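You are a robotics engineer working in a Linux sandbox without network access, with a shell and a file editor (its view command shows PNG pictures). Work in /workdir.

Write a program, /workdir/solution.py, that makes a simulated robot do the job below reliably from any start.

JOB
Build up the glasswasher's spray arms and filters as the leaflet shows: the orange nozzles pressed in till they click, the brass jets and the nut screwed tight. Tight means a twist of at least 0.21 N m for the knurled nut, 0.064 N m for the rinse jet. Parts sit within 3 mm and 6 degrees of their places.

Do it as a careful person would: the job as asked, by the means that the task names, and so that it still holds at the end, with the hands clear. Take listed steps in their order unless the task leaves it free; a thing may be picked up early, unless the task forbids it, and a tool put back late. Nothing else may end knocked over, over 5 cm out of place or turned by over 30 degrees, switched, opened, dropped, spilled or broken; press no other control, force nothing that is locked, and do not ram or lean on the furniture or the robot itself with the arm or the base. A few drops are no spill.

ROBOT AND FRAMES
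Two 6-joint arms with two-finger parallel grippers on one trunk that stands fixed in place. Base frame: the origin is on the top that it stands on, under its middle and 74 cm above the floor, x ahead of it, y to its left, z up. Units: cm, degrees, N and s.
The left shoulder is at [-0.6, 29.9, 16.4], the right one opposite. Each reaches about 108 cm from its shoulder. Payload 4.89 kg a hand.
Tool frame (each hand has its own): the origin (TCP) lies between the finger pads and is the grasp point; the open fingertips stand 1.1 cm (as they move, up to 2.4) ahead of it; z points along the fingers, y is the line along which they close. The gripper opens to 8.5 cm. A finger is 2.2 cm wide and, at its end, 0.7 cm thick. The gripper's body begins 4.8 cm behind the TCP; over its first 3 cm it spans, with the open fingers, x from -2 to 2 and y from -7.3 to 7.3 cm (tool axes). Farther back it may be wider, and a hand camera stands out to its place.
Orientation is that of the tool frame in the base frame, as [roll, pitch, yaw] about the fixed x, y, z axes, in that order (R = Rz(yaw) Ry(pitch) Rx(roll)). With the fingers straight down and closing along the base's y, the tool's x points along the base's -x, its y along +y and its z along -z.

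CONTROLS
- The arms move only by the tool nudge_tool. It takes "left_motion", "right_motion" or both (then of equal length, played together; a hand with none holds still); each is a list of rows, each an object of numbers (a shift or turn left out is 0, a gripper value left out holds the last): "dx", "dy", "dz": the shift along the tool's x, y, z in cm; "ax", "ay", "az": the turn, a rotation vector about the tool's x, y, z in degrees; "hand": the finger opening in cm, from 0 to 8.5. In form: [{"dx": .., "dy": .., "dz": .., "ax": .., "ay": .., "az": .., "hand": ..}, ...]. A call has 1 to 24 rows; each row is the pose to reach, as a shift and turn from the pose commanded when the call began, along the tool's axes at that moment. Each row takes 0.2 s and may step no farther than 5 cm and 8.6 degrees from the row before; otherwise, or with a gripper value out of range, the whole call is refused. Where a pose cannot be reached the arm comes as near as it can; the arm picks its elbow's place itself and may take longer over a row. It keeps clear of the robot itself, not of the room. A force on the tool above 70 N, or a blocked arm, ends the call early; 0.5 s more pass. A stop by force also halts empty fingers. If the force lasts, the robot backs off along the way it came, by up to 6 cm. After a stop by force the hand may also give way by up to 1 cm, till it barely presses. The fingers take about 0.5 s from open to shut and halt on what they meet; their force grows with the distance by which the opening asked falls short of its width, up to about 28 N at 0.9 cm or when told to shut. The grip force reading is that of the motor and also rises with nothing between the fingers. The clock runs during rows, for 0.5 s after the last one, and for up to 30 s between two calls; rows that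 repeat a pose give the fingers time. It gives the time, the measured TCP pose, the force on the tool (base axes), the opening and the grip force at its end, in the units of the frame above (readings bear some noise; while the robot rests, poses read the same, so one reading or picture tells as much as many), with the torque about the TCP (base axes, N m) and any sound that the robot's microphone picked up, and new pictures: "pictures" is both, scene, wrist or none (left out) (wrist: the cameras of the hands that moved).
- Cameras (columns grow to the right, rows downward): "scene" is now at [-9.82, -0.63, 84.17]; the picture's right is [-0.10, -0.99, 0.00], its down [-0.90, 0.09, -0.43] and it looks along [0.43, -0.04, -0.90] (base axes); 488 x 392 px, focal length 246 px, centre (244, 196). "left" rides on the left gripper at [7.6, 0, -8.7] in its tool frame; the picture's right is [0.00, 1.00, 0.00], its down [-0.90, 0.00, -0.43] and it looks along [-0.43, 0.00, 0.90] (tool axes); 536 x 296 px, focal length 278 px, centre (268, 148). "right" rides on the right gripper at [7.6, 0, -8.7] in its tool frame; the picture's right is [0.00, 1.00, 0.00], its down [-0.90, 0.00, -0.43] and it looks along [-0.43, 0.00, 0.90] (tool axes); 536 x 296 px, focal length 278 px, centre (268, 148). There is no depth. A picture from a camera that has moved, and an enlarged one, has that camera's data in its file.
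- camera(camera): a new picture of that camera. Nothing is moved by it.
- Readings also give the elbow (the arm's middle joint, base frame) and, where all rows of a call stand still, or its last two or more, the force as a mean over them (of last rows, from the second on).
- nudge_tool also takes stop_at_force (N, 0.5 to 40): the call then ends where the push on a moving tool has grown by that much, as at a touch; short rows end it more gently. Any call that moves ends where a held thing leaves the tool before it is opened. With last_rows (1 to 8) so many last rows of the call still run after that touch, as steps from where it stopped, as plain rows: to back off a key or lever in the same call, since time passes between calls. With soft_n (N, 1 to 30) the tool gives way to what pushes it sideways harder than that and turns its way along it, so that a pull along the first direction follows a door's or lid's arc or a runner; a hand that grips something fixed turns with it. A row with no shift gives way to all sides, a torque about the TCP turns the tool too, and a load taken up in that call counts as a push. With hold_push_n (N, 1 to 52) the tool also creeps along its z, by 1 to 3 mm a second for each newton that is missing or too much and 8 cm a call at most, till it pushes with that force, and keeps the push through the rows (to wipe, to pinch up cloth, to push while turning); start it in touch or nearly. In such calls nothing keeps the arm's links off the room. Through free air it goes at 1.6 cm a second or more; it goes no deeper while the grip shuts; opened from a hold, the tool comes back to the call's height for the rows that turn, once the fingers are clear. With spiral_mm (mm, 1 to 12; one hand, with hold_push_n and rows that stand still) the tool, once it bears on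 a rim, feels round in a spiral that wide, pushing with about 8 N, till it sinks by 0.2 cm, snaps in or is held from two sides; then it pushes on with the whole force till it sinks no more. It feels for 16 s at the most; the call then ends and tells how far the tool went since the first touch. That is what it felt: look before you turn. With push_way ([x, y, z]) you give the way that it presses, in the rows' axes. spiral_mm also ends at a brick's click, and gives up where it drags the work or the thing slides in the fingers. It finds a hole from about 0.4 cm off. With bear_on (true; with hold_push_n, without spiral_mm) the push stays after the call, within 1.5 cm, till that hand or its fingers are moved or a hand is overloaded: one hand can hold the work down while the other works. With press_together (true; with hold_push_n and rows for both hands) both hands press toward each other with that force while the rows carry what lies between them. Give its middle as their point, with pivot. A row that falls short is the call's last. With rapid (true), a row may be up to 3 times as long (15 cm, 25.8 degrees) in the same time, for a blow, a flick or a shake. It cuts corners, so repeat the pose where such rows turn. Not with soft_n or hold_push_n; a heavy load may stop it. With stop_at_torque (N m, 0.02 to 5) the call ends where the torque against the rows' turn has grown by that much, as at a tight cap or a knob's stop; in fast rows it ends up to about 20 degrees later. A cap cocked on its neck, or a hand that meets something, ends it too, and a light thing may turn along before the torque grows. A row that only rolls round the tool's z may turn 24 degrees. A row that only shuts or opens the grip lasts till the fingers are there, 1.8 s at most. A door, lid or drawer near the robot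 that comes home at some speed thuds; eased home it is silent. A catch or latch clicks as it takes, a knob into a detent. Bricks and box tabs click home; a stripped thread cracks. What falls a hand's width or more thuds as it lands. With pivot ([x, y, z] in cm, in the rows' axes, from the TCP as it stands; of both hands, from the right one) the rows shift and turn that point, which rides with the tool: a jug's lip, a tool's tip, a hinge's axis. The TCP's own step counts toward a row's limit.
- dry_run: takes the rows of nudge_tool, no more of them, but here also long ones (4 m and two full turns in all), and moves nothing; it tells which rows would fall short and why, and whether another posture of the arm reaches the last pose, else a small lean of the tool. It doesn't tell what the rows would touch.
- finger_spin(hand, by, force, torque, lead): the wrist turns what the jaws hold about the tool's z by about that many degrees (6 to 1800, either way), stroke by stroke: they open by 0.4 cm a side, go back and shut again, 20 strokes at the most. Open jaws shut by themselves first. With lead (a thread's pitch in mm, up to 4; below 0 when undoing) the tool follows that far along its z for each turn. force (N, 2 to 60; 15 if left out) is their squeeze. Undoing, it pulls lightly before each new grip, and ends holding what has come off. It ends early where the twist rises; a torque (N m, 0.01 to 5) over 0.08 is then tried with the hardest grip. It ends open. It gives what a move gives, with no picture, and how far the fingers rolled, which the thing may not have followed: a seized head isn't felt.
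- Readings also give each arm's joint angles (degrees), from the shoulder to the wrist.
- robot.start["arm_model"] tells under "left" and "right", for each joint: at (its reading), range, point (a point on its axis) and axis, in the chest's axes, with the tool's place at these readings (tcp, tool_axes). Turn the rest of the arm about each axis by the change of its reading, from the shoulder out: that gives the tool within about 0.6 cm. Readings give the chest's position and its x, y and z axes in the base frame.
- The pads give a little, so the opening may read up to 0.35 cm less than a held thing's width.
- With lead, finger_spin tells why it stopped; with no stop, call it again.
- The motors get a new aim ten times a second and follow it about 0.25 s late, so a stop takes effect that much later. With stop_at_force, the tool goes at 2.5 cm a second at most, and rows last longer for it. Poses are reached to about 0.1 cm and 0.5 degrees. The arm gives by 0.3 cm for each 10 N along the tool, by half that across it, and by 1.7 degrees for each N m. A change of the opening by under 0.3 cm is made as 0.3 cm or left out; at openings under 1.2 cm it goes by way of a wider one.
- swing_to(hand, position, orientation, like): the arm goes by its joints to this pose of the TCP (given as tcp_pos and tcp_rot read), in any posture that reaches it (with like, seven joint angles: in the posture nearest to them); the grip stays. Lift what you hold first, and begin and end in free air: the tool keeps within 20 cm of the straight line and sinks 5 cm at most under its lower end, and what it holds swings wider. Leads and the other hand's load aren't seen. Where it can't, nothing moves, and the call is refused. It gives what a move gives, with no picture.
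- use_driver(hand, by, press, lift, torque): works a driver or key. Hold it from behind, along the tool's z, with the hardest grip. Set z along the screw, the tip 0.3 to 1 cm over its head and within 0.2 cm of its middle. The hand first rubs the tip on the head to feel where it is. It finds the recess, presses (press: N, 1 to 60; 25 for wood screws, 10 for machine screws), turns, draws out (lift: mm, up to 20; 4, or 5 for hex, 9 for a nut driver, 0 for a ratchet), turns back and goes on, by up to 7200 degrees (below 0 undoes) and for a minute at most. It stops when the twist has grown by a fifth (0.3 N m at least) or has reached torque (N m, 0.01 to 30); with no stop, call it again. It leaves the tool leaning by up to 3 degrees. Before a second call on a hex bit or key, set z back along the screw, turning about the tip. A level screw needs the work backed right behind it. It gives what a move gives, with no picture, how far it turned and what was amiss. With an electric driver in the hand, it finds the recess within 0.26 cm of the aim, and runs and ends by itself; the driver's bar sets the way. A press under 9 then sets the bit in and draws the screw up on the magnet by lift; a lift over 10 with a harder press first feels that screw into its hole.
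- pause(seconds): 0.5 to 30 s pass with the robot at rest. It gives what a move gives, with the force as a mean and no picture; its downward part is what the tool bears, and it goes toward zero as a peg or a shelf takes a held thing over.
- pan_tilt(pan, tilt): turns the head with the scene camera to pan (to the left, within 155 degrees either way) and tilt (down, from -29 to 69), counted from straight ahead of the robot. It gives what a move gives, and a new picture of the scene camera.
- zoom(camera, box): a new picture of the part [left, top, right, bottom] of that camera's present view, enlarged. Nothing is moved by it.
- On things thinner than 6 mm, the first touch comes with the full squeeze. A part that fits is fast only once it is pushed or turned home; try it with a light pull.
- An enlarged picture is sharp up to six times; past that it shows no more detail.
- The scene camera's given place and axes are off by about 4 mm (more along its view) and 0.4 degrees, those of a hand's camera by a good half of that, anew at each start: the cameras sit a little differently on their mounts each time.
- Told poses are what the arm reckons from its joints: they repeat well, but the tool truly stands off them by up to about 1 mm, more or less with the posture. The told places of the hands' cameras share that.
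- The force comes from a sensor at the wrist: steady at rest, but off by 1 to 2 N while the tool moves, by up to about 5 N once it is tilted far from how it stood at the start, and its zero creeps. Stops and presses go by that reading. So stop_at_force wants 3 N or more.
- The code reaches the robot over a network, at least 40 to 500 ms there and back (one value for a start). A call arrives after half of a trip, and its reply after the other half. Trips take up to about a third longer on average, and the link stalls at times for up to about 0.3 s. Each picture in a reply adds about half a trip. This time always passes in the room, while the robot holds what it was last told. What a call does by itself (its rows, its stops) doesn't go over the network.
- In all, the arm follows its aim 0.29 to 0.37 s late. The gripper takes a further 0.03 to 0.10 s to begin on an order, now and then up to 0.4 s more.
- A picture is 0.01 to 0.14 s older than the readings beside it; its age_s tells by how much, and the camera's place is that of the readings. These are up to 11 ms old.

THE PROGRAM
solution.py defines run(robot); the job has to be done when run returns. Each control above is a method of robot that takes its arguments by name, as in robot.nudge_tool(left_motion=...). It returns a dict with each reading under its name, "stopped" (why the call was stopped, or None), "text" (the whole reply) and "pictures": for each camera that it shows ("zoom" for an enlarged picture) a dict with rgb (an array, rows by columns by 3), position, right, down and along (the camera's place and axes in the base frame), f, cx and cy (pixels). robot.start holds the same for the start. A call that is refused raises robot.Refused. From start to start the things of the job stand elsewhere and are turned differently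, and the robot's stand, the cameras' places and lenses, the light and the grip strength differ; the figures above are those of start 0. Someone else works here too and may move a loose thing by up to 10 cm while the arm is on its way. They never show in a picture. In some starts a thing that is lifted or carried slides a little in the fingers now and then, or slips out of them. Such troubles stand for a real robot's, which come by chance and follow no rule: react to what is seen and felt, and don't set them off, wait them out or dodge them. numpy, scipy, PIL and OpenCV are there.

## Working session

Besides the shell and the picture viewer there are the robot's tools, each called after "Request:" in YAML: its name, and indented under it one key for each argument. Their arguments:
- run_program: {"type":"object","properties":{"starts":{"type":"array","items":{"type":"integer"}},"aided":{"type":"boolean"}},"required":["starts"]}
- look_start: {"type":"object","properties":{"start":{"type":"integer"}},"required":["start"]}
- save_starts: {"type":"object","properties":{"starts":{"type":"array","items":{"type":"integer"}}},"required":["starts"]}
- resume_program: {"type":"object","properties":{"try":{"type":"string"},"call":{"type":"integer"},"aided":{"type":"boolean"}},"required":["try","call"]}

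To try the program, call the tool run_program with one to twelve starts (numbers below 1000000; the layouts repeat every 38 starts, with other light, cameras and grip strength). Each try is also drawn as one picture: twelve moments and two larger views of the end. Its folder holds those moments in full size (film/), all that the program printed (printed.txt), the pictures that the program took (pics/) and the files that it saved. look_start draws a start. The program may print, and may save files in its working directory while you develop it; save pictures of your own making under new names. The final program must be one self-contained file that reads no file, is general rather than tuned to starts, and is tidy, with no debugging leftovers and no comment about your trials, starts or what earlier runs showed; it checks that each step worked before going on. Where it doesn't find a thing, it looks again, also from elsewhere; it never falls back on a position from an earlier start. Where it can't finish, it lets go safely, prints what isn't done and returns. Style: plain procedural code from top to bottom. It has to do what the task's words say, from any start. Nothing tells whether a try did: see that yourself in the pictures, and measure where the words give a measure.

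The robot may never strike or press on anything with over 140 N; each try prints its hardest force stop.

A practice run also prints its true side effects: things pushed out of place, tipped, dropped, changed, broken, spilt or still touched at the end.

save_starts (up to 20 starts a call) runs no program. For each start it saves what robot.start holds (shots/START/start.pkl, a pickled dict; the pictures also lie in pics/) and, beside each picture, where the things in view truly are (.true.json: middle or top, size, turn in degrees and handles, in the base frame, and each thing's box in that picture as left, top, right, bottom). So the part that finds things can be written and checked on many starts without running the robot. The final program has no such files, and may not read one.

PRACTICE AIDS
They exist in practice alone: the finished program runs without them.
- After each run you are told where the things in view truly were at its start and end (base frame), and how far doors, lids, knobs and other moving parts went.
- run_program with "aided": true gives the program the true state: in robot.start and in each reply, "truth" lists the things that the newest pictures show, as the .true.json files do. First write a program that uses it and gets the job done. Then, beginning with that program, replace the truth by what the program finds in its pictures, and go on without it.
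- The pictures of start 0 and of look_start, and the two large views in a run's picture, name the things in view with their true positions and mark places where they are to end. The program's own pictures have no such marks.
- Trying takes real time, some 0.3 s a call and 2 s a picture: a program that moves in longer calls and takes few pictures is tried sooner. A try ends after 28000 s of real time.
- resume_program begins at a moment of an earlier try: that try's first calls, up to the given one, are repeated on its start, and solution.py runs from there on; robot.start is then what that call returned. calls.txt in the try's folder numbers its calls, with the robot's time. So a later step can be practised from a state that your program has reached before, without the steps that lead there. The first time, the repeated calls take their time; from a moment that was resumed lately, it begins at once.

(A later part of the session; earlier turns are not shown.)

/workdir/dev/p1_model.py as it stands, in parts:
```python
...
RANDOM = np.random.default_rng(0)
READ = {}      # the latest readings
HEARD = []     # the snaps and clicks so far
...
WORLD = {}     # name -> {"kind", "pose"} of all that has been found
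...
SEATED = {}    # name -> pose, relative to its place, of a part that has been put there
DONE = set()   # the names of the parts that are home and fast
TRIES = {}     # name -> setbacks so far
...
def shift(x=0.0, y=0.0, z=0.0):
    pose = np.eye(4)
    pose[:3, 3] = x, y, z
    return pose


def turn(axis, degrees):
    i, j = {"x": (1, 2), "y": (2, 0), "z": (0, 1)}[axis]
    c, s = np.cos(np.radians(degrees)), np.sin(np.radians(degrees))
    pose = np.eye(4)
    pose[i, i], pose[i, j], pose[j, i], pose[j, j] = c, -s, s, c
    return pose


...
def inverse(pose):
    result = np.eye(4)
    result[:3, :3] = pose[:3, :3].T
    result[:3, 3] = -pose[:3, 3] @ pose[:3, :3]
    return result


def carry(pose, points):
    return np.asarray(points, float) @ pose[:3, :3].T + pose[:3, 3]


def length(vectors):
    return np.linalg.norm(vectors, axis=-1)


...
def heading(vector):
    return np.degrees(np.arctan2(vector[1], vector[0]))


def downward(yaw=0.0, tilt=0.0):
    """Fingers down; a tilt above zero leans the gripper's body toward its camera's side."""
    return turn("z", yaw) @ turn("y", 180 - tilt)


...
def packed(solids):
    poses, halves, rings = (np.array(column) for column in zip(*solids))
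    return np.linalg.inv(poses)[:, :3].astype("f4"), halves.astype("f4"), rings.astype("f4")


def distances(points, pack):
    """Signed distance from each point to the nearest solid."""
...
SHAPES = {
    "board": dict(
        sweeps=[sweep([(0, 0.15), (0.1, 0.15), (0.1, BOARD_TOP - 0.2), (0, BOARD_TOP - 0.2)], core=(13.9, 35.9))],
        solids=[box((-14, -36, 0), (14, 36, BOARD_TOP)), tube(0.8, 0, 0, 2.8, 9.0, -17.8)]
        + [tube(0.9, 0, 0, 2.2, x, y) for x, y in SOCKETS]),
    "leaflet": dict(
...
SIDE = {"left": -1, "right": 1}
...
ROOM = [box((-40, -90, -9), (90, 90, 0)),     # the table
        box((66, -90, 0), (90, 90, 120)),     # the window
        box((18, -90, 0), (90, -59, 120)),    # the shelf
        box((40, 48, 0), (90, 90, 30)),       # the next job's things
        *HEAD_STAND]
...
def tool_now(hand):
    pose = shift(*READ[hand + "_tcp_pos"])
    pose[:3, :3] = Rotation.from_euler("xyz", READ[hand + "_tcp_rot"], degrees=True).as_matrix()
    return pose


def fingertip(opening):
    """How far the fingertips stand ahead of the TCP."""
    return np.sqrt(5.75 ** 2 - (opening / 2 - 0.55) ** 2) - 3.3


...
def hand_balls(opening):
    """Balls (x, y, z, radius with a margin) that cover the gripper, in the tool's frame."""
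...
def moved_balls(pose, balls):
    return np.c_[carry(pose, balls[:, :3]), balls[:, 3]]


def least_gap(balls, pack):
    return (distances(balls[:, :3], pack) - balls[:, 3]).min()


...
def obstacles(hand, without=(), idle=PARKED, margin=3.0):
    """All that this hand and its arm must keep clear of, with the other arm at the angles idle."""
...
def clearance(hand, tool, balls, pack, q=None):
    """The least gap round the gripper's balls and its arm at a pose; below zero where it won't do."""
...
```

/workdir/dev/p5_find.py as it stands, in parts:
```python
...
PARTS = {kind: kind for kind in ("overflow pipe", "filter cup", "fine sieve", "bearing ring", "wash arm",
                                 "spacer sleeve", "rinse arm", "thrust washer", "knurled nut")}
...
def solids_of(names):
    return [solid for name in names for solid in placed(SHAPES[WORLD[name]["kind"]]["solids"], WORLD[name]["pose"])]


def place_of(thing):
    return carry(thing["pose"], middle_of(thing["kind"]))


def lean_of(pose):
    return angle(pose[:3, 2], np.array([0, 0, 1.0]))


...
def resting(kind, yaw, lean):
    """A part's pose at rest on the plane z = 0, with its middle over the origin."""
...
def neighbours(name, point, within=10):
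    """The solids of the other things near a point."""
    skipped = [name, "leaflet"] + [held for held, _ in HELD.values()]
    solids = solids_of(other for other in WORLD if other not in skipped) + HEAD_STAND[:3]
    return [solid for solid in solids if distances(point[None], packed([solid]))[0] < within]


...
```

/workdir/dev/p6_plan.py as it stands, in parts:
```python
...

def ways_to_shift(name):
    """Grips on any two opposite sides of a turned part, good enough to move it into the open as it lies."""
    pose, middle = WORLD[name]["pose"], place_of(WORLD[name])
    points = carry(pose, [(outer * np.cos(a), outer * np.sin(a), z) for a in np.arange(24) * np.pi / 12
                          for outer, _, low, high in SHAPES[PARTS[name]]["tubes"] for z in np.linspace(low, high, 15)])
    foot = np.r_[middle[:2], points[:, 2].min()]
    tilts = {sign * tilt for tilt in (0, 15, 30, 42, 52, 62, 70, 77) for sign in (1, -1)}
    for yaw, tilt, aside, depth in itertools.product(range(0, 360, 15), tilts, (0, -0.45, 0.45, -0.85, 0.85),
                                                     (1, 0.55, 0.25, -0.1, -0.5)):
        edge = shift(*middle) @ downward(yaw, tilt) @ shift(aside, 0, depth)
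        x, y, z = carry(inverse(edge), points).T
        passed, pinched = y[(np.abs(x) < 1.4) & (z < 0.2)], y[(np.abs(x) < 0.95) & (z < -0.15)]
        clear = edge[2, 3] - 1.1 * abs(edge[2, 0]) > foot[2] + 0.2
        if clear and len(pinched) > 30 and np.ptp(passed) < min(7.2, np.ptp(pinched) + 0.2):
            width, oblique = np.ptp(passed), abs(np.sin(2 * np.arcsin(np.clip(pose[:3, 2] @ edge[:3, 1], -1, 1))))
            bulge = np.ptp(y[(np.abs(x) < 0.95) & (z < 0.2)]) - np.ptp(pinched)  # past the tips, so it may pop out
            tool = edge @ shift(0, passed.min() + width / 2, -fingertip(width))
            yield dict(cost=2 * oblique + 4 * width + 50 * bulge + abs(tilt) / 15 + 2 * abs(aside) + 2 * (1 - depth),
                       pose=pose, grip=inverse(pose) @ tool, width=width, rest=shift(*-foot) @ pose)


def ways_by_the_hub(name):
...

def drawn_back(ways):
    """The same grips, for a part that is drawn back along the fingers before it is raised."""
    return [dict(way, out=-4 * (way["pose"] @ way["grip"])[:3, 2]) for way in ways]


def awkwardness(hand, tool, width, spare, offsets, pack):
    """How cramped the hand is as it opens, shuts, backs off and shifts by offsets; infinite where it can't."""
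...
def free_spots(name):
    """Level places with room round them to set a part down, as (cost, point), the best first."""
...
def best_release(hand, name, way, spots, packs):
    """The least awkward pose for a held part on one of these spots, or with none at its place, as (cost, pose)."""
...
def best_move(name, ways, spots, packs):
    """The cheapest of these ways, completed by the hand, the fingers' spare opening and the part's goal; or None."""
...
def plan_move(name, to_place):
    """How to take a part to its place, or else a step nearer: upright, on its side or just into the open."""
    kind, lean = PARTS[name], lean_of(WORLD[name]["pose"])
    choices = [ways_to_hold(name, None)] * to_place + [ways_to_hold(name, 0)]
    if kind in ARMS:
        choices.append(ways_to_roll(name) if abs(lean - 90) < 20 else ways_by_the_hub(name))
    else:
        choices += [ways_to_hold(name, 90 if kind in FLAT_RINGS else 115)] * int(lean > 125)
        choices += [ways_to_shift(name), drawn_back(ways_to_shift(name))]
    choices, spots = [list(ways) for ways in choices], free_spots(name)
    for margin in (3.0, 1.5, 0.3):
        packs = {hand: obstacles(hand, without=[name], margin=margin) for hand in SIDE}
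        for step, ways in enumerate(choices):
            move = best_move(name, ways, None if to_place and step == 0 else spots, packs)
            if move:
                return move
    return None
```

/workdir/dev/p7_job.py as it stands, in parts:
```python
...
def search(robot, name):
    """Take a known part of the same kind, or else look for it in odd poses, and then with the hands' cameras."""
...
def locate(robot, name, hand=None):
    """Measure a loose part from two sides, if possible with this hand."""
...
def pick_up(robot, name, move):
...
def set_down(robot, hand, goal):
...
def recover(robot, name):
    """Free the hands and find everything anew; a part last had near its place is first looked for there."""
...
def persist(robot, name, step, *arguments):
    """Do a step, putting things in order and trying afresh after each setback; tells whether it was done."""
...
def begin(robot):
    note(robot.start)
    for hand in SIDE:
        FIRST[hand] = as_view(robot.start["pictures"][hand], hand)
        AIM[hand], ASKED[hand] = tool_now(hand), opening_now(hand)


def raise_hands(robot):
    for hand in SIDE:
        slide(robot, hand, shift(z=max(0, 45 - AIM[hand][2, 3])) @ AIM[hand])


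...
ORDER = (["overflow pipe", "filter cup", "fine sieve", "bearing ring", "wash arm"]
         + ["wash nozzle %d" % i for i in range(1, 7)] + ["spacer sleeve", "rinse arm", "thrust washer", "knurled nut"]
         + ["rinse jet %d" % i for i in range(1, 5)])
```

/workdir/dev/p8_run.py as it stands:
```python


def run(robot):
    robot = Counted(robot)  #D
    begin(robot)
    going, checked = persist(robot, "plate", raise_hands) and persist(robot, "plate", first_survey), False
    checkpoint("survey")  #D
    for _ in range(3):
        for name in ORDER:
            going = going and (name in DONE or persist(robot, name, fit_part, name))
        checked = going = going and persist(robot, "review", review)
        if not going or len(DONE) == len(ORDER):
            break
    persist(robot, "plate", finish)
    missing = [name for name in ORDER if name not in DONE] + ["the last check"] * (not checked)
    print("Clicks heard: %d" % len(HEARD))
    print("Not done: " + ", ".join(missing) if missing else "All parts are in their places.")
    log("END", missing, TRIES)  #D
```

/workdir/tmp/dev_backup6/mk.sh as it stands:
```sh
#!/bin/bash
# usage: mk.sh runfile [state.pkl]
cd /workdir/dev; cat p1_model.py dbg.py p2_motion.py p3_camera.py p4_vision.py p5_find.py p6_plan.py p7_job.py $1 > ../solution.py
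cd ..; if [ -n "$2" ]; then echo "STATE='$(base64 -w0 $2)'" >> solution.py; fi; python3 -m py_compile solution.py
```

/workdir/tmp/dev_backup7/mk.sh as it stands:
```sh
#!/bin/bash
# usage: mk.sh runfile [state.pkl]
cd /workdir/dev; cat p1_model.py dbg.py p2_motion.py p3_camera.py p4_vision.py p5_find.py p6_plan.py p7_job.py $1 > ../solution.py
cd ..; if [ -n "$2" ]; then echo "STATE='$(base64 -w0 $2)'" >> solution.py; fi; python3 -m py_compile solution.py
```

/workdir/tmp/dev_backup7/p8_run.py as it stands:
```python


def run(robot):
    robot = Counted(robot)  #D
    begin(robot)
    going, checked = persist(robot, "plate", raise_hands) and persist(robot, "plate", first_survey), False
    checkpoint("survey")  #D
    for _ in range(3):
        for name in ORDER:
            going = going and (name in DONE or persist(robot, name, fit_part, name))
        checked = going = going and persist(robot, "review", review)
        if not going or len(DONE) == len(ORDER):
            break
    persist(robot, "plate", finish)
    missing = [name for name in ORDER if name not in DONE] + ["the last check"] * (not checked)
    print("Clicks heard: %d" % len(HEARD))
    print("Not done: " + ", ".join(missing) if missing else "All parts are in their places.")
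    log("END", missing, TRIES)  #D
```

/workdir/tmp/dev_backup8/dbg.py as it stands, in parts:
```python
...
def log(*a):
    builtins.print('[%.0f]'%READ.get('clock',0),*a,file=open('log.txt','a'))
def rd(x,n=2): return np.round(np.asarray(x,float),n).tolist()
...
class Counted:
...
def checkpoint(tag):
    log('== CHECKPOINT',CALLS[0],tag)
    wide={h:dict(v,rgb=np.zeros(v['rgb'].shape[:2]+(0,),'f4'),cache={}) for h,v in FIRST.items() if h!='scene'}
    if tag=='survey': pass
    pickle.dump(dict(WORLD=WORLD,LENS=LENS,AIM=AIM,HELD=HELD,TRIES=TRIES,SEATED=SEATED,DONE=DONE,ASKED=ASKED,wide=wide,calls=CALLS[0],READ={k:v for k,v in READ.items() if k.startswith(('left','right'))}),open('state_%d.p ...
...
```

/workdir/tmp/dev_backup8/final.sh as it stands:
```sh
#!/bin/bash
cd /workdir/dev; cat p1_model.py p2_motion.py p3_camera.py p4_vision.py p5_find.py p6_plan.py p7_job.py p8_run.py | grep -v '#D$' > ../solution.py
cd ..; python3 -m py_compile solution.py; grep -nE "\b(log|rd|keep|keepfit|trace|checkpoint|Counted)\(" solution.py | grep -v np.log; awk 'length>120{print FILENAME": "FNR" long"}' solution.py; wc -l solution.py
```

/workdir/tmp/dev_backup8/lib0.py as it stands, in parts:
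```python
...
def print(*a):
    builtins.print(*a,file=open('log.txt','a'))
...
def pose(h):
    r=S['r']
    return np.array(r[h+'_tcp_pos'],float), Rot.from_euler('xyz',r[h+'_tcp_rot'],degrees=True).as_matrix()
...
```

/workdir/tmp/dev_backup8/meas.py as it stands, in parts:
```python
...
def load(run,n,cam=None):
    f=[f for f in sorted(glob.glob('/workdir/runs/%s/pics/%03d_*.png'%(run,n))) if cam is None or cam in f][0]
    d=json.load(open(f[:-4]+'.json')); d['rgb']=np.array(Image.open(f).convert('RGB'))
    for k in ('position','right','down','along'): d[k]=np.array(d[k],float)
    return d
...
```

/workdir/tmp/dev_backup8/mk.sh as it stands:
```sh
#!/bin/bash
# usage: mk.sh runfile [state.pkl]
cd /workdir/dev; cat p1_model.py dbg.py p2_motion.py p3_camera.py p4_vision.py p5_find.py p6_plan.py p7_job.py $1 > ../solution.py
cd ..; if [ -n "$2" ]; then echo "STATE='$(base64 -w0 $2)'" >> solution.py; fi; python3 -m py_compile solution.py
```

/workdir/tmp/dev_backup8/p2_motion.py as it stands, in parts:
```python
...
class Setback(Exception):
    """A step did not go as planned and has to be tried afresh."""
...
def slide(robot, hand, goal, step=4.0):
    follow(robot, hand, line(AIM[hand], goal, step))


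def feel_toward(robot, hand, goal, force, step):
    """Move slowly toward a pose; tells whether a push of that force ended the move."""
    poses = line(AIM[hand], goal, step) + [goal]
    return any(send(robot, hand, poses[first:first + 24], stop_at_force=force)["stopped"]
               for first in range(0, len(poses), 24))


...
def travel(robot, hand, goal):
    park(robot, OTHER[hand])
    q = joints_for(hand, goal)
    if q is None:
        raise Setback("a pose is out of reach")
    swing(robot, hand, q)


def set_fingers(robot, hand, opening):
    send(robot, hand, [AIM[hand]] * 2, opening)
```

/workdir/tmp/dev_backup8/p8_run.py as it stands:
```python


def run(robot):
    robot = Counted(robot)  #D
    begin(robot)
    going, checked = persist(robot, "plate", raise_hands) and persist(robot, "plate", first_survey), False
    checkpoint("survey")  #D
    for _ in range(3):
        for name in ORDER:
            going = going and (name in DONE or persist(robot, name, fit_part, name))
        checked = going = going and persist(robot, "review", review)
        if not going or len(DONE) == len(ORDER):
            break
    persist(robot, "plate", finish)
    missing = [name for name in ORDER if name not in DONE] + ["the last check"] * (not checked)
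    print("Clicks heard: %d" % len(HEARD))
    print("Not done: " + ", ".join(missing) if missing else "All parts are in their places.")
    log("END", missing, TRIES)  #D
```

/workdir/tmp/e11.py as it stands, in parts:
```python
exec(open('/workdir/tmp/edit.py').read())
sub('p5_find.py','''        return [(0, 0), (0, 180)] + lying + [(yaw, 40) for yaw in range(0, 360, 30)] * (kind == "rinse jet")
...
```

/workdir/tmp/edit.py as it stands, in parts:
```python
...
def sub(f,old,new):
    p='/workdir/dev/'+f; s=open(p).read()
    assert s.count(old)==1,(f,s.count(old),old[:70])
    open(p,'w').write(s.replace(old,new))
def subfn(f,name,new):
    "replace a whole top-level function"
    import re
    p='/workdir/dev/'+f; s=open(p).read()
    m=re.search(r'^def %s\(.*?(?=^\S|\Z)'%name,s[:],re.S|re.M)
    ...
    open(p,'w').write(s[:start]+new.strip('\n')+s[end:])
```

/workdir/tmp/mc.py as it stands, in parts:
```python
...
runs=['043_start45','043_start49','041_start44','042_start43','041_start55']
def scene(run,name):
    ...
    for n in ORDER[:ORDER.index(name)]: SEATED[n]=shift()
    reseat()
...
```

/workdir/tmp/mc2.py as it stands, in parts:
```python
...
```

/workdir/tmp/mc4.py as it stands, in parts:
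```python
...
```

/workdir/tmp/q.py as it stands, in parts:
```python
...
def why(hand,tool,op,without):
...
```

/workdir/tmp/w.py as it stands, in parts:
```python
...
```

View /workdir/tmp/m.png

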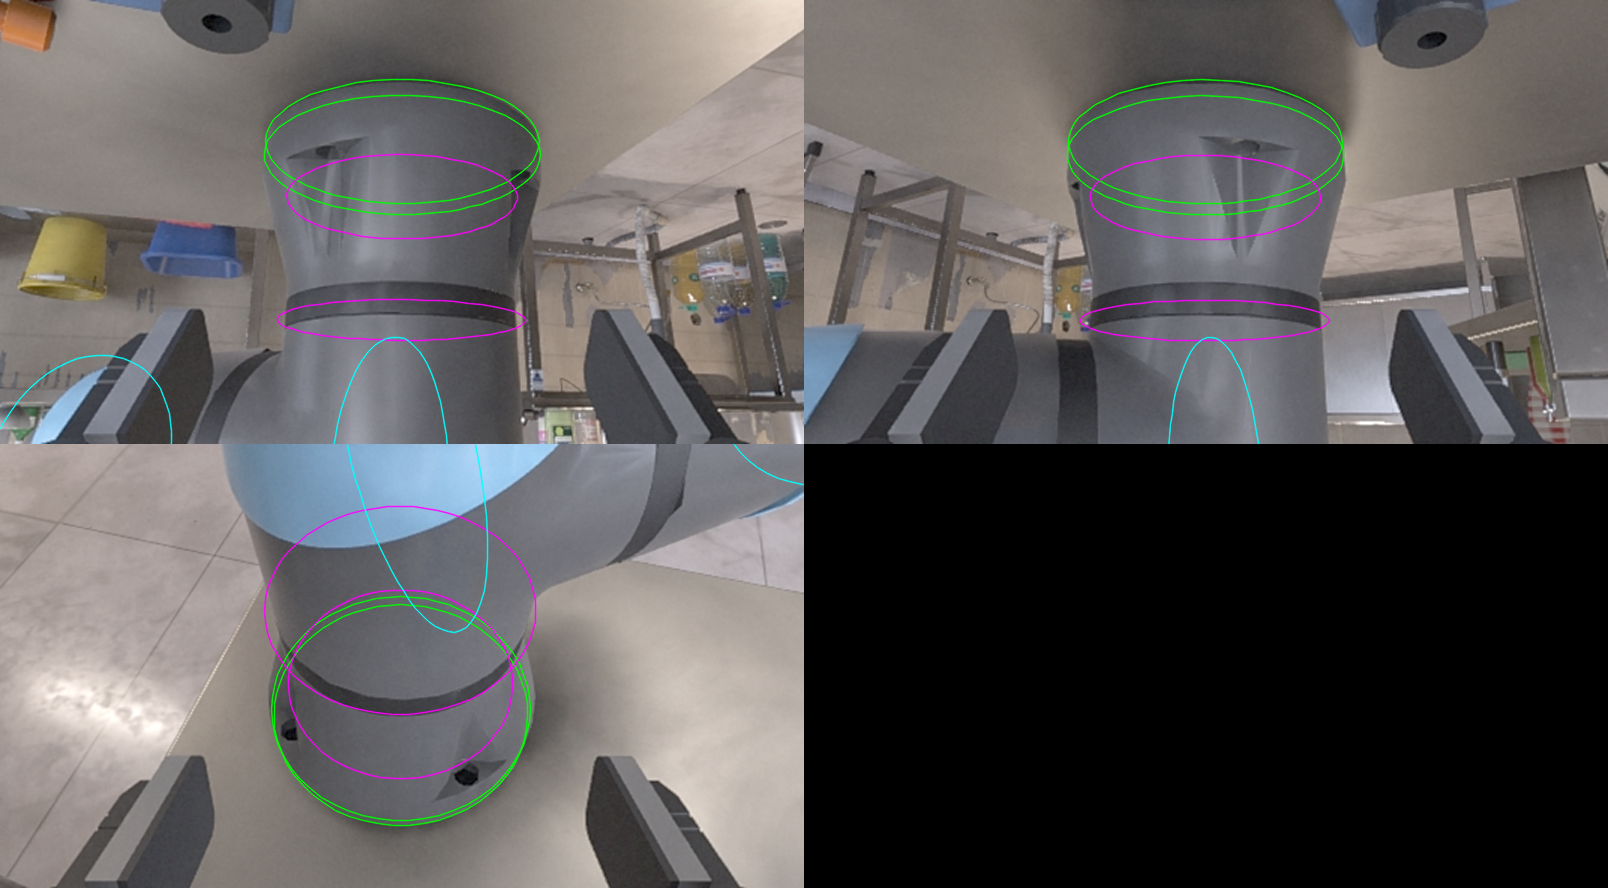

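```bash
cd /workdir; cat > tmp/mc6.py <<'E'
import sys; B=sys.argv[1:]; sys.argv=['x','0','0','lib']
exec(open('/workdir/tmp/mc.py').read())
exec(open('tmp/q.py').read().split("exec(open('tmp/p.py').read())")[1].split("if __name__")[0])
for i,a in ((1,0),(3,-15)):
    name='wash nozzle 4'; scene(runs[i%5],name); kind=PARTS[name]; p=carry(turn('z',a),(5+SHAPES[kind]['radius']+.03,0,0))
    WORLD[name]=dict(kind=kind,pose=shift(*p)@resting(kind,a+90+180*(i//2%2),90))
    packs={h:obstacles(h,without=[name],margin=.3) for h in SIDE}; spots=free_spots(name)
    for w in ways_to_shift(name):
        tool=w['pose']@w['grip']; hb=hand_balls(w['width']+.6)
        for h in SIDE:
            if clearance(h,tool,hb,packs[h])>.03:
                print(a,h,rd(tool[:3,2]),rd(w['width']),[why(h,t,w['width']+.6,name) for t in (tool@shift(z=-5),tool@shift(z=-2.5),shift(z=3)@tool@shift(z=-4))],best_release(h,name,w,spots,packs)[0])
E
python tmp/mc6.py
```

```text
0 left [-0.5, 0.0, -0.87] 2.3 [(1.1, 'room6', 'hand', (1.1, 2.8, -0.1, 0.0)), (0.2, 'room6', 'hand', (0.0, 2.8, -2.7, 2.0)), (-0.1, 'room6', 'hand', (1.1, 1.4, 1.8, 0.0))] 1.259552603753093
0 right [-0.5, 0.0, -0.87] 2.3 [(1.1, 'room6', 'hand', (1.1, 2.8, -0.1, 0.0)), (0.2, 'room6', 'hand', (0.0, 2.8, -2.7, 2.0)), (-0.1, 'room6', 'hand', (1.1, 1.4, 1.8, 0.0))] 1.0790336855755738
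0 left [-0.5, 0.0, -0.87] 2.3 [(1.1, 'room6', 'hand', (-1.1, 2.8, -0.1, 0.0)), (0.2, 'room6', 'hand', (0.0, 2.8, -2.7, 2.0)), (-0.1, 'room6', 'hand', (-1.1, 1.4, 1.8, 0.0))] 1.2933040575207737
0 right [-0.5, 0.0, -0.87] 2.3 [(1.1, 'room6', 'hand', (-1.1, 2.8, -0.1, 0.0)), (0.2, 'room6', 'hand', (0.0, 2.8, -2.7, 2.0)), (-0.1, 'room6', 'hand', (-1.1, 1.4, 1.8, 0.0))] 1.2344487460637044
-15 left [-0.48, 0.13, -0.87] 2.3 [(1.1, 'room6', 'hand', (-1.1, 1.5, -0.3, 0.0)), (0.5, 'room6', 'hand', (0.0, -2.8, -2.7, 2.0)), (-0.1, 'room6', 'hand', (-1.1, -1.5, 1.8, 0.0))] 1.267441161317604
-15 right [-0.48, 0.13, -0.87] 2.3 [(1.1, 'room6', 'hand', (-1.1, 1.5, -0.3, 0.0)), (0.5, 'room6', 'hand', (0.0, -2.8, -2.7, 2.0)), (-0.1, 'room6', 'hand', (-1.1, -1.5, 1.8, 0.0))] 1.297982637893246
-15 left [-0.48, 0.13, -0.87] 2.3 [(1.1, 'room6', 'hand', (1.1, -1.5, -0.3, 0.0)), (0.5, 'room6', 'hand', (0.0, 2.8, -2.7, 2.0)), (-0.1, 'room6', 'hand', (1.1, 1.5, 1.8, 0.0))] 1.1546322223980945
-15 right [-0.48, 0.13, -0.87] 2.3 [(1.1, 'room6', 'hand', (1.1, -1.5, -0.3, 0.0)), (0.5, 'room6', 'hand', (0.0, 2.8, -2.7, 2.0)), (-0.1, 'room6', 'hand', (1.1, 1.5, 1.8, 0.0))] 1.2641609690450084
-15 left [-0.76, 0.2, -0.62] 2.3 [(0.9, 'overflow pipe', 'hand', (0.0, 0.0, -18.5, 5.0)), (0.6, 'overflow pipe', 'hand', (0.0, 0.0, -18.5, 5.0)), (0.9, 'room6', 'hand', (1.1, 1.5, 2.4, 0.0))] 1.1528814851299516
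-15 right [-0.76, 0.2, -0.62] 2.3 [(0.9, 'overflow pipe', 'hand', (0.0, 0.0, -18.5, 5.0)), (0.6, 'overflow pipe', 'hand', (0.0, 0.0, -18.5, 5.0)), (0.9, 'room6', 'hand', (1.1, 1.5, 2.4, 0.0))] 1.302474820082925
```

```bash
cd /workdir; python - <<'E'
exec(open('/workdir/tmp/edit.py').read())
subfn('p6_plan.py','drawn_back','''def drawn_back(ways):
    """The same grips, for a part that is drawn sideways toward the slanting hand before it is raised."""
    return [dict(way, out=(way["pose"] @ way["grip"])[:3, 2] * (-6, -6, -1.2)) for way in ways]
''')
E
export OMP_NUM_THREADS=1; (timeout 560 python tmp/mc4.py 0 stand & timeout 560 python tmp/mc4.py 1 stand; wait) 2>&1 | sort -n | grep -E "FAIL|True|a=0|a=-15 "; (timeout 560 python tmp/mc2.py 0 & timeout 560 python tmp/mc2.py 1; wait) 2>&1 | sort -n | grep OK
```

```text
 0 stand jet a=0 at [5.9, 0.0] OK left slant 52 w 1.7 cost 21.9 out False (6s)
 1 stand nozzle a=0 at [5.8, 0.0] FAIL 20s
 2 stand jet a=-15 at [5.7, -1.5] OK left slant 42 w 1.9 cost 14.4 out False (4s)
 3 stand nozzle a=-15 at [5.6, -1.5] FAIL 20s
20 stand jet a=150 at [-5.1, 2.9] OK left slant 62 w 1.9 cost 17.5 out True (9s)
21 stand nozzle a=150 at [-5.0, 2.9] OK left slant 62 w 2.3 cost 21.3 out True (7s)
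22 stand jet a=-165 at [-5.7, -1.5] FAIL 29s
23 stand nozzle a=-165 at [-5.6, -1.5] FAIL 21s
24 stand jet a=180 at [-5.9, 0.0] FAIL 29s
25 stand nozzle a=180 at [-5.8, 0.0] FAIL 20s
10 jet at [5.8, 1.1, 0.9] plate [-27.3, -5.0] axis [-0.2, 1.0] yaw 0 OK right slant 30 w 1.8 cost 21.7 z [-0.4, -0.2, -0.9] (11s)
```

```bash
cd /workdir; python - <<'E'
exec(open('/workdir/tmp/edit.py').read())
sub('p6_plan.py','''    for yaw, tilt, aside, depth in itertools.product(range(0, 360, 15), tilts, (0, -0.45, 0.45, -0.85, 0.85),
                                                     (1, 0.55, 0.25, -0.1, -0.5)):
        edge = shift(*middle) @ downward(yaw, tilt) @ shift(aside, 0, depth)
''','''    for choice in itertools.product(range(0, 360, 15), tilts, (0, -0.45, 0.45, -0.85, 0.85), (1, 0.55, 0.25, -0.1)):
        yaw, tilt, aside, depth = choice + RANDOM.uniform(-1, 1, 4) * (4, 5, 0.2, 0.2) * (TRIES.get(name, 0) > 1)
        edge = shift(*middle) @ downward(heading(pose[:3, 2]) + yaw, tilt) @ shift(aside, 0, depth)
''')
sub('p6_plan.py','(0, 15, 30, 42, 52, 62, 70, 77)','(0, 15, 30, 42, 52, 62, 72)')
E
cat > tmp/mc6.py <<'E'
import sys; B=sys.argv[1:]; sys.argv=['x','0','0','lib']
exec(open('/workdir/tmp/mc.py').read())
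for i,a in (((1,0),(3,-15))[int(B[0])],):
    name='wash nozzle 4'; scene(runs[i%5],name); kind=PARTS[name]; p=carry(turn('z',a),(5+SHAPES[kind]['radius']+.03,0,0))
    WORLD[name]=dict(kind=kind,pose=shift(*p)@resting(kind,a+90+180*(i//2%2),90)); TRIES[name]=2
    for k in range(6):
        t=time.time(); m=plan_move(name,True)
        print(a,'OK %s slant %.0f w %.1f cost %.1f out %s (%.0fs)'%(m['hand'],180-lean_of(m['pose']@m['grip']),m['width'],m['cost'],m['out'].any(),time.time()-t) if m else 'FAIL',flush=True)
E
export OMP_NUM_THREADS=1; (python tmp/mc6.py 0 & python tmp/mc6.py 1; wait) | sort -n; timeout 400 python tmp/v.py 2>&1 | cut -c1-250; python tmp/w.py
```

```text
-15 FAIL
-15 FAIL
-15 OK left slant 29 w 2.4 cost 19.4 out True (7s)
-15 OK left slant 33 w 2.3 cost 17.4 out True (6s)
-15 OK left slant 42 w 2.4 cost 19.7 out False (4s)
-15 OK left slant 46 w 2.3 cost 18.3 out False (3s)
0 FAIL
0 FAIL
0 FAIL
0 OK left slant 33 w 2.3 cost 17.2 out True (6s)
0 OK left slant 54 w 2.5 cost 25.8 out False (4s)
0 OK right slant 38 w 2.4 cost 18.5 out True (7s)
tmp/case_040_start47.pkl wash nozzle 6 ways 3044 0.5s FAIL 44s[('reach', 770), (('leaflet', 'hand', (0.0, -5.3, -5.6, 2.2)), 767), (('leaflet', 'hand', (0.0, 5.3, -5.6, 2.2)), 675), (('leaflet', 'hand', (7.9, 0.0, -10.3, 3.0)), 402), (('leaflet', 'ar
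tmp/case_040_start48.pkl fine sieve ways 1212 0.4s | left slant 0 w 1.3 cost 7.4 -> [31.0, -33.2, 3.3] lean 111 (2s) middle in tool [-0.85, 0.0, -1.0] | right slant 61 w 1.3 cost 5.2 -> [30.0, -31.5, 1.2] lean 0 (2s) | left slant 20 w 1.3 cost 3.8 ->
tmp/case_040_start50.pkl rinse jet 2 ways 2818 0.5s FAIL 37s[(('rinse arm', 'hand', (0.0, 0.0, -12.0, 4.4)), 661), ('reach', 466), (('leaflet', 'hand', (7.9, 0.0, -10.3, 3.0)), 395), (('leaflet', 'hand', (0.0, 5.3, -5.6, 2.2)), 338), (('leaflet', 'ha
tmp/case_040_start53.pkl wash nozzle 6 ways 1356 0.4s | right slant 15 w 2.6 cost 17.6 -> [29.8, 21.2, 2.0] lean 90 (7s) middle in tool [0.85, 0.04, 0.1] | right slant 30 w 1.6 cost 4.7 -> [18.0, 18.0, 2.1] lean 0 (1s) | right slant 0 w 1.6 cost 1.1 
tmp/case_043_start53.pkl wash nozzle 6 ways 1354 0.4s FAIL 19s[('reach', 319), (('wash nozzle 1', 'hand', (0.0, 2.9, -2.7, 2.0)), 104), (('wash nozzle 3', 'hand', (0.0, 2.9, -2.7, 2.0)), 92), (('leaflet', 'hand', (0.0, 0.0, -26.0, 5.4)), 91), (('wash
043_start49 [1648] located wash nozzle 4 [18.82, -16.62, 1.99] 90.0 0.92 wash nozzle 4 [18.81, -16.53, 1.99] 90.0
  left slant 0 w 2.15 spare 1.2 cost 14.0  middle in tips [-0.85, -0.19, -0.55] axis [0.87, 0.5, -0.0]
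  left slant 0 w 2.55 spare 1.2 cost 14.1  middle in tips [-0.0, -0.11, -0.55] axis [0.71, 0.71, -0.0]
  left slant 0 w 2.64 spare 1.2 cost 14.3  middle in tips [-0.0, -0.07, -0.55] axis [0.5, 0.87, -0.0]
043_start49 [1180] located wash nozzle 3 [18.49, -16.53, 1.99] 90.0 0.96 wash nozzle 3 [18.5, -16.46, 1.99] 90.0
  left slant 0 w 1.91 spare 1.2 cost 13.9  middle in tips [-0.85, -0.12, -0.55] axis [0.97, 0.26, -0.0]
  left slant 0 w 2.15 spare 1.2 cost 14.1  middle in tips [-0.85, -0.19, -0.55] axis [0.87, 0.5, -0.0]
  left slant 0 w 2.55 spare 1.2 cost 14.2  middle in tips [0.0, -0.11, -0.55] axis [0.71, 0.71, -0.0]
042_start43 [413] located wash nozzle 1 [11.17, -7.79, 0.8] 90.0 0.93 wash nozzle 1 [11.05, -7.78, 0.8] 90.0
  left slant 0 w 1.91 spare 1.2 cost 11.2  middle in tips [0.0, -0.12, -0.55] axis [0.97, 0.26, -0.0]
  left slant 0 w 1.60 spare 1.2 cost 11.8  middle in tips [-0.85, -0.0, -0.55] axis [1.0, 0.0, -0.0]
  left slant 0 w 1.91 spare 1.2 cost 11.8  middle in tips [-0.45, -0.12, -0.55] axis [0.97, 0.26, -0.0]
043_start45 [1180] located wash nozzle 3 [29.75, -37.32, 1.99] 90.0 0.94 wash nozzle 6 [34.26, -32.19, 1.99] 90.0
  right slant 30 w 1.60 spare 1.2 cost 5.8  middle in tips [-0.0, 0.0, 0.0] axis [0.87, 0.0, -0.5]
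  right slant 50 w 1.60 spare 1.2 cost 6.5  middle in tips [-0.39, 0.0, 0.0] axis [-0.64, 0.0, -0.77]
  left slant 0 w 1.60 spare 1.2 cost 7.5  middle in tips [0.0, 0.0, -0.55] axis [1.0, -0.0, -0.0]
```

```bash
cd /workdir; python - <<'E'
exec(open('/workdir/tmp/edit.py').read())
subfn('p6_plan.py','ways_to_shift','''def ways_to_shift(name):
    """Grips on any two opposite sides of a turned part, good enough to move it into the open as it lies."""
    pose, middle = WORLD[name]["pose"], place_of(WORLD[name])
    points = carry(pose, [(outer * np.cos(a), outer * np.sin(a), z) for a in np.arange(24) * np.pi / 12
                          for outer, _, low, high in SHAPES[PARTS[name]]["tubes"] for z in np.linspace(low, high, 15)])
    foot, pack = np.r_[middle[:2], points[:, 2].min()], packed(neighbours(name, middle) + ROOM[:1])
    tilts, depths = {sign * tilt for tilt in (0, 15, 30, 42, 52, 62, 72) for sign in (1, -1)}, (1, 0.55, 0.25, -0.1, -0.5)
    for choice in itertools.product(range(0, 360, 15), tilts, (0, -0.45, 0.45, -0.85, 0.85), depths):
        yaw, tilt, aside, depth = choice + RANDOM.uniform(-1, 1, 4) * (4, 5, 0.2, 0.2) * (TRIES.get(name, 0) > 1)
        edge = shift(*middle) @ downward(heading(pose[:3, 2]) + yaw, tilt) @ shift(aside, 0, depth)
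        x, y, z = carry(inverse(edge), points).T
        passed, pinched = y[(np.abs(x) < 1.4) & (z < 0.2)], y[(np.abs(x) < 0.95) & (z < -0.15)]
        clear = edge[2, 3] - 1.1 * abs(edge[2, 0]) > foot[2] + 0.2
        if clear and len(pinched) > 30 and np.ptp(passed) < min(7.2, np.ptp(pinched) + 0.2):
            width, oblique = np.ptp(passed), abs(np.sin(2 * np.arcsin(np.clip(pose[:3, 2] @ edge[:3, 1], -1, 1))))
            bulge = np.ptp(y[(np.abs(x) < 0.95) & (z < 0.2)]) - np.ptp(pinched)  # past the tips, so it may pop out
            cost = 2 * oblique + 4 * width + 50 * bulge + abs(tilt) / 15 + 2 * abs(aside) + 2 * (1 - depth)
            tool = edge @ shift(0, passed.min() + width / 2, -fingertip(width))
            if least_gap(moved_balls(tool, hand_balls(width + 0.6)), pack) > 0:
                yield dict(cost=cost, pose=pose, grip=inverse(pose) @ tool, width=width, rest=shift(*-foot) @ pose)
''')
sub('p6_plan.py','''    tilts, depths = {sign * tilt for tilt in (0, 15, 30, 42, 52, 62, 72) for sign in (1, -1)}, (1, 0.55, 0.25, -0.1, -0.5)
    for choice in itertools.product(range(0, 360, 15), tilts, (0, -0.45, 0.45, -0.85, 0.85), depths):
''','''    for choice in itertools.product(range(0, 360, 15), (0, -15, 15, -30, 30, -42, 42, -52, 52, -62, 62, -72, 72),
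                                    (0, -0.45, 0.45, -0.85, 0.85), (1, 0.55, 0.25, -0.1, -0.5)):
''')
sub('p6_plan.py','''    return [dict(way, out=(way["pose"] @ way["grip"])[:3, 2] * (-6, -6, -1.2)) for way in ways]
''','''    for way in ways:
        yield dict(way, out=(way["pose"] @ way["grip"])[:3, 2] * (-6, -6, -1.2))
''')
sub('p6_plan.py','''    choices, spots = [list(ways) for ways in choices], free_spots(name)
''','''    spots = free_spots(name)
''')
sub('p6_plan.py','''            move = best_move(name, ways, None if''','''            choices[step] = ways = list(ways)
            move = best_move(name, ways, None if''')
E
export OMP_NUM_THREADS=1; (timeout 400 python tmp/v.py 2>&1 | cut -c1-250 & timeout 500 python tmp/mc.py 3 120; wait);  python - <<'E'
import pickle,numpy as np
R=pickle.load(open('/workdir/tmp/mc3.pkl','rb'))
print(len(R),sum(r['hit'] for r in R),sum(r['cost'] is None for r in R),np.mean([r['t'] for r in R]))
for r in R:
    if r['cost'] is None: print(r['run'],r['name'],r['pose'][:3,3].round(1),r['pose'][:2,2].round(1),r['hit'],round(r['t']))
E
```

```text
tmp/case_040_start47.pkl wash nozzle 6 ways 646 0.9s | left slant 0 w 1.6 cost 13.2 -> [31.6, -19.6, 2.2] lean 37 (5s) middle in tool [-0.85, 0.0, 0.5] | right slant 7 w 1.6 cost 3.8 -> [33.3, 11.7, 9.2] lean 0 (1s)
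tmp/case_040_start48.pkl fine sieve ways 919 0.7s | left slant 0 w 1.3 cost 7.4 -> [31.0, -33.2, 3.3] lean 111 (2s) middle in tool [-0.85, 0.0, -1.0] | right slant 61 w 1.3 cost 5.2 -> [30.0, -31.5, 1.2] lean 0 (1s) | left slant 20 w 1.3 cost 3.8 -> 
tmp/case_040_start50.pkl rinse jet 2 ways 296 1.0s FAIL 6s[(('leaflet', 'hand', (7.9, 0.0, -10.3, 3.0)), 94), (('leaflet', 'hand', (0.0, 0.0, -22.0, 5.2)), 67), (('rinse arm', 'hand', (0.0, -1.8, -9.2, 2.7)), 54), (('room1', 'arm', 0), 50), (('leafle
tmp/case_040_start53.pkl wash nozzle 6 ways 40 0.7s | right slant 15 w 2.6 cost 17.6 -> [29.8, 21.2, 2.0] lean 90 (5s) middle in tool [0.85, 0.04, 0.1] | right slant 30 w 1.6 cost 4.7 -> [18.0, 18.0, 2.1] lean 0 (0s) | right slant 0 w 1.6 cost 1.1 ->
tmp/case_043_start53.pkl wash nozzle 6 ways 12 0.6s FAIL 2s[(('leaflet', 'hand', (0.0, 0.0, -26.0, 5.4)), 15), (('leaflet', 'arm', 0), 7), ('reach', 1), (('leaflet', 'hand', (0.0, 0.0, -22.0, 5.2)), 1)]
115 50 11 4.299660887925521
041_start55 wash nozzle 4 [31.2 14.9  5.4] [0.4 0.9] True 2
041_start44 wash nozzle 4 [ 12.1 -36.2   0.8] [-0.7  0.7] True 10
041_start55 wash nozzle 4 [34.   2.6  5.4] [ 0.6 -0.8] True 2
043_start49 rinse jet 2 [32.9 -2.   5.5] [-0.9 -0.5] True 2
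041_start55 rinse jet 2 [  3.4 -33.9   0.9] [-0.9 -0.4] True 13
043_start45 rinse jet 2 [32.9  2.   5.5] [0.9 0.3] False 2
043_start45 rinse jet 2 [46.6 -5.8  0.9] [-0.2 -1. ] True 9
043_start45 rinse jet 2 [30.  -3.4  5.5] [-0.1 -1. ] True 2
043_start45 rinse jet 2 [32.7  1.9  5.5] [-0.4  0.9] False 2
043_start49 wash nozzle 4 [34.2 10.5  5.4] [-0.9 -0.3] False 2
041_start44 wash nozzle 4 [32.8 11.5  5.4] [1.  0.3] False 2
```

```bash
cd /workdir; python - <<'E'
exec(open('/workdir/tmp/edit.py').read())
subfn('p8_run.py','run','''def run(robot):
    robot = Counted(robot)  #D
    begin(robot)
    surveyed, checked = persist(robot, "plate", raise_hands) and persist(robot, "plate", first_survey), False
    checkpoint("survey")  #D
    for _ in range(3 if surveyed else 0):
        for number, name in enumerate(ORDER):
            due = all(earlier in DONE or PARTS[earlier] == PARTS[name] for earlier in ORDER[:number])
            if due and name not in DONE and not persist(robot, name, fit_part, name):
                persist(robot, "plate", free_hands)
        checked = len(DONE) == len(ORDER) and persist(robot, "review", review)
        if not checked or len(DONE) == len(ORDER):
            break
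    persist(robot, "plate", finish)
    missing = [name for name in ORDER if name not in DONE] + ["the last check"] * (not checked)
    print("Clicks heard: %d" % len(HEARD))
    print("Not done: " + ", ".join(missing) if missing else "All parts are in their places.")
    log("END", missing, TRIES)  #D
''')
E
cat > dev/t14.py <<'E'


def strand(robot, name, a):
    kind = PARTS[name]; rad = SHAPES[kind]["radius"]
    if abs(lean_of(WORLD[name]["pose"]) - 90) > 10: return False
    spot = carry(turn("z", a), (5 + rad + (3.0 if abs(a) > 40 else 5.5), 0, 0))
    if distances(np.array([spot + (0, 0, 1.5)]), packed(solids_of(set(WORLD) - {name})))[0] < 3.2: return False
    pushes = []
    for hand, sign, slant in itertools.product(SIDE, (1, -1), (42, 52, 35)):
        c, s = np.cos(np.radians(slant)), np.sin(np.radians(slant))
        P = [shift(*carry(turn("z", a), (5 + g + 0.5 * s + 1.1 * c - 0.6, 0, 0.25 + 1.1 * s))) @ downward(a + 90 - 90 * sign, sign * slant) @ shift(z=-fingertip(0)) for g in ((6.5 if abs(a) > 40 else 9), 2 * rad - 1.0)]
        pushes.append((min(clearance(hand, p, hand_balls(0), obstacles(hand, without=[name])) for p in (*P, P[0] @ shift(z=-5))), hand, P))
    cl, pusher, P = max(pushes, key=lambda p: p[0])
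    if cl < 0.03: return False
    locate(robot, name)
    packs = {h: obstacles(h, without=[name]) for h in SIDE}; best = None
    for way in sorted(ways_to_shift(name), key=lambda w: w["cost"])[:150]:
        for hand, flip in itertools.product(SIDE, (90, -90)):
            goal = shift(*spot) @ turn("z", a + flip - heading(way["rest"][:3, 2])) @ way["rest"]
            cost = way["cost"] + awkwardness(hand, way["pose"] @ way["grip"], way["width"], 1.2, [(0, 0, 3)], packs[hand])
            if cost < (best["cost"] if best else 99):
                cost += awkwardness(hand, goal @ way["grip"], way["width"], 0.5, [(0, 0, 3)], packs[hand])
                if cost < (best["cost"] if best else 99): best = dict(way, cost=cost, hand=hand, spare=1.2, goal=goal, final=False, out=np.zeros(3))
    if not best: return False
    pick_up(robot, name, best); set_down(robot, best["hand"], best["goal"])
    set_fingers(robot, pusher, 0); travel(robot, pusher, P[0] @ shift(z=-5)); slide(robot, pusher, P[0], 1)
    log("PUSH", name, a, feel_toward(robot, pusher, P[1], 4, 0.1), rd(tool_now(pusher)[:3, 3] - P[1][:3, 3]))
    slide(robot, pusher, P[0], 0.5); slide(robot, pusher, P[0] @ shift(z=-5), 1)
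    return True


def run(robot):
    robot = Counted(robot)
    rng = np.random.default_rng(int(np.sum(robot.start["pictures"]["scene"]["rgb"])))
    begin(robot); raise_hands(robot); persist(robot, "plate", first_survey)
    count = 0
    for attempt in range(60):
        if count >= 3 or READ["clock"] > 1300: break
        name = ("wash nozzle %d" % rng.integers(1, 7), "rinse jet %d" % rng.integers(1, 5))[int(rng.random() < 0.6)]
        try:
            if name not in WORLD or not strand(robot, name, float(rng.uniform(-110, 110))): continue
        except Setback as e:
            log("STRAND", e); persist(robot, name, lambda r: recover(r, name)); continue
        count += 1
        del WORLD[name]; TRIES[name] = 1
        checkpoint("stranded")
        def step(robot):
            if not step.looked: step.looked = True; recover(robot, name)
            near = [n for n in WORLD if PARTS.get(n) == PARTS[name] and length(place_of(WORLD[n])[:2]) < 8]
            if near and near[0] != name:
                other = WORLD.pop(name, None); WORLD[name] = WORLD.pop(near[0])
                if other: WORLD[near[0]] = other
            if not near and name in WORLD and sum(PARTS.get(n) == PARTS[name] for n in WORLD) < sum(k == PARTS[name] for k in PARTS.values()):
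                free = [n for n in PARTS if PARTS[n] == PARTS[name] and n not in WORLD][0]; WORLD[free] = WORLD.pop(name)
            if name not in WORLD:
                hide = {n: WORLD[n] for n in PARTS if PARTS[n] == PARTS[name] and n in WORLD}
                SEATED.update({}); keepP = {n: PARTS[n] for n in hide}
                for n in hide: SEATED[n] = None
                try: search(robot, name)
                finally:
                    for n in hide: SEATED.pop(n)
            move = plan_move(name, False); locate(robot, name, move and move["hand"])
            move = plan_move(name, False)
            if not move: raise Setback("no grip")
            pick_up(robot, name, move); set_down(robot, move["hand"], move["goal"])
        step.looked = False
        log("RESULT", name, persist(robot, name, step), TRIES.get(name)); TRIES.pop(name)
    persist(robot, "plate", finish)
def print(*a): pass
E
dev/mk.sh t14.py
```

```text
(no output)
```

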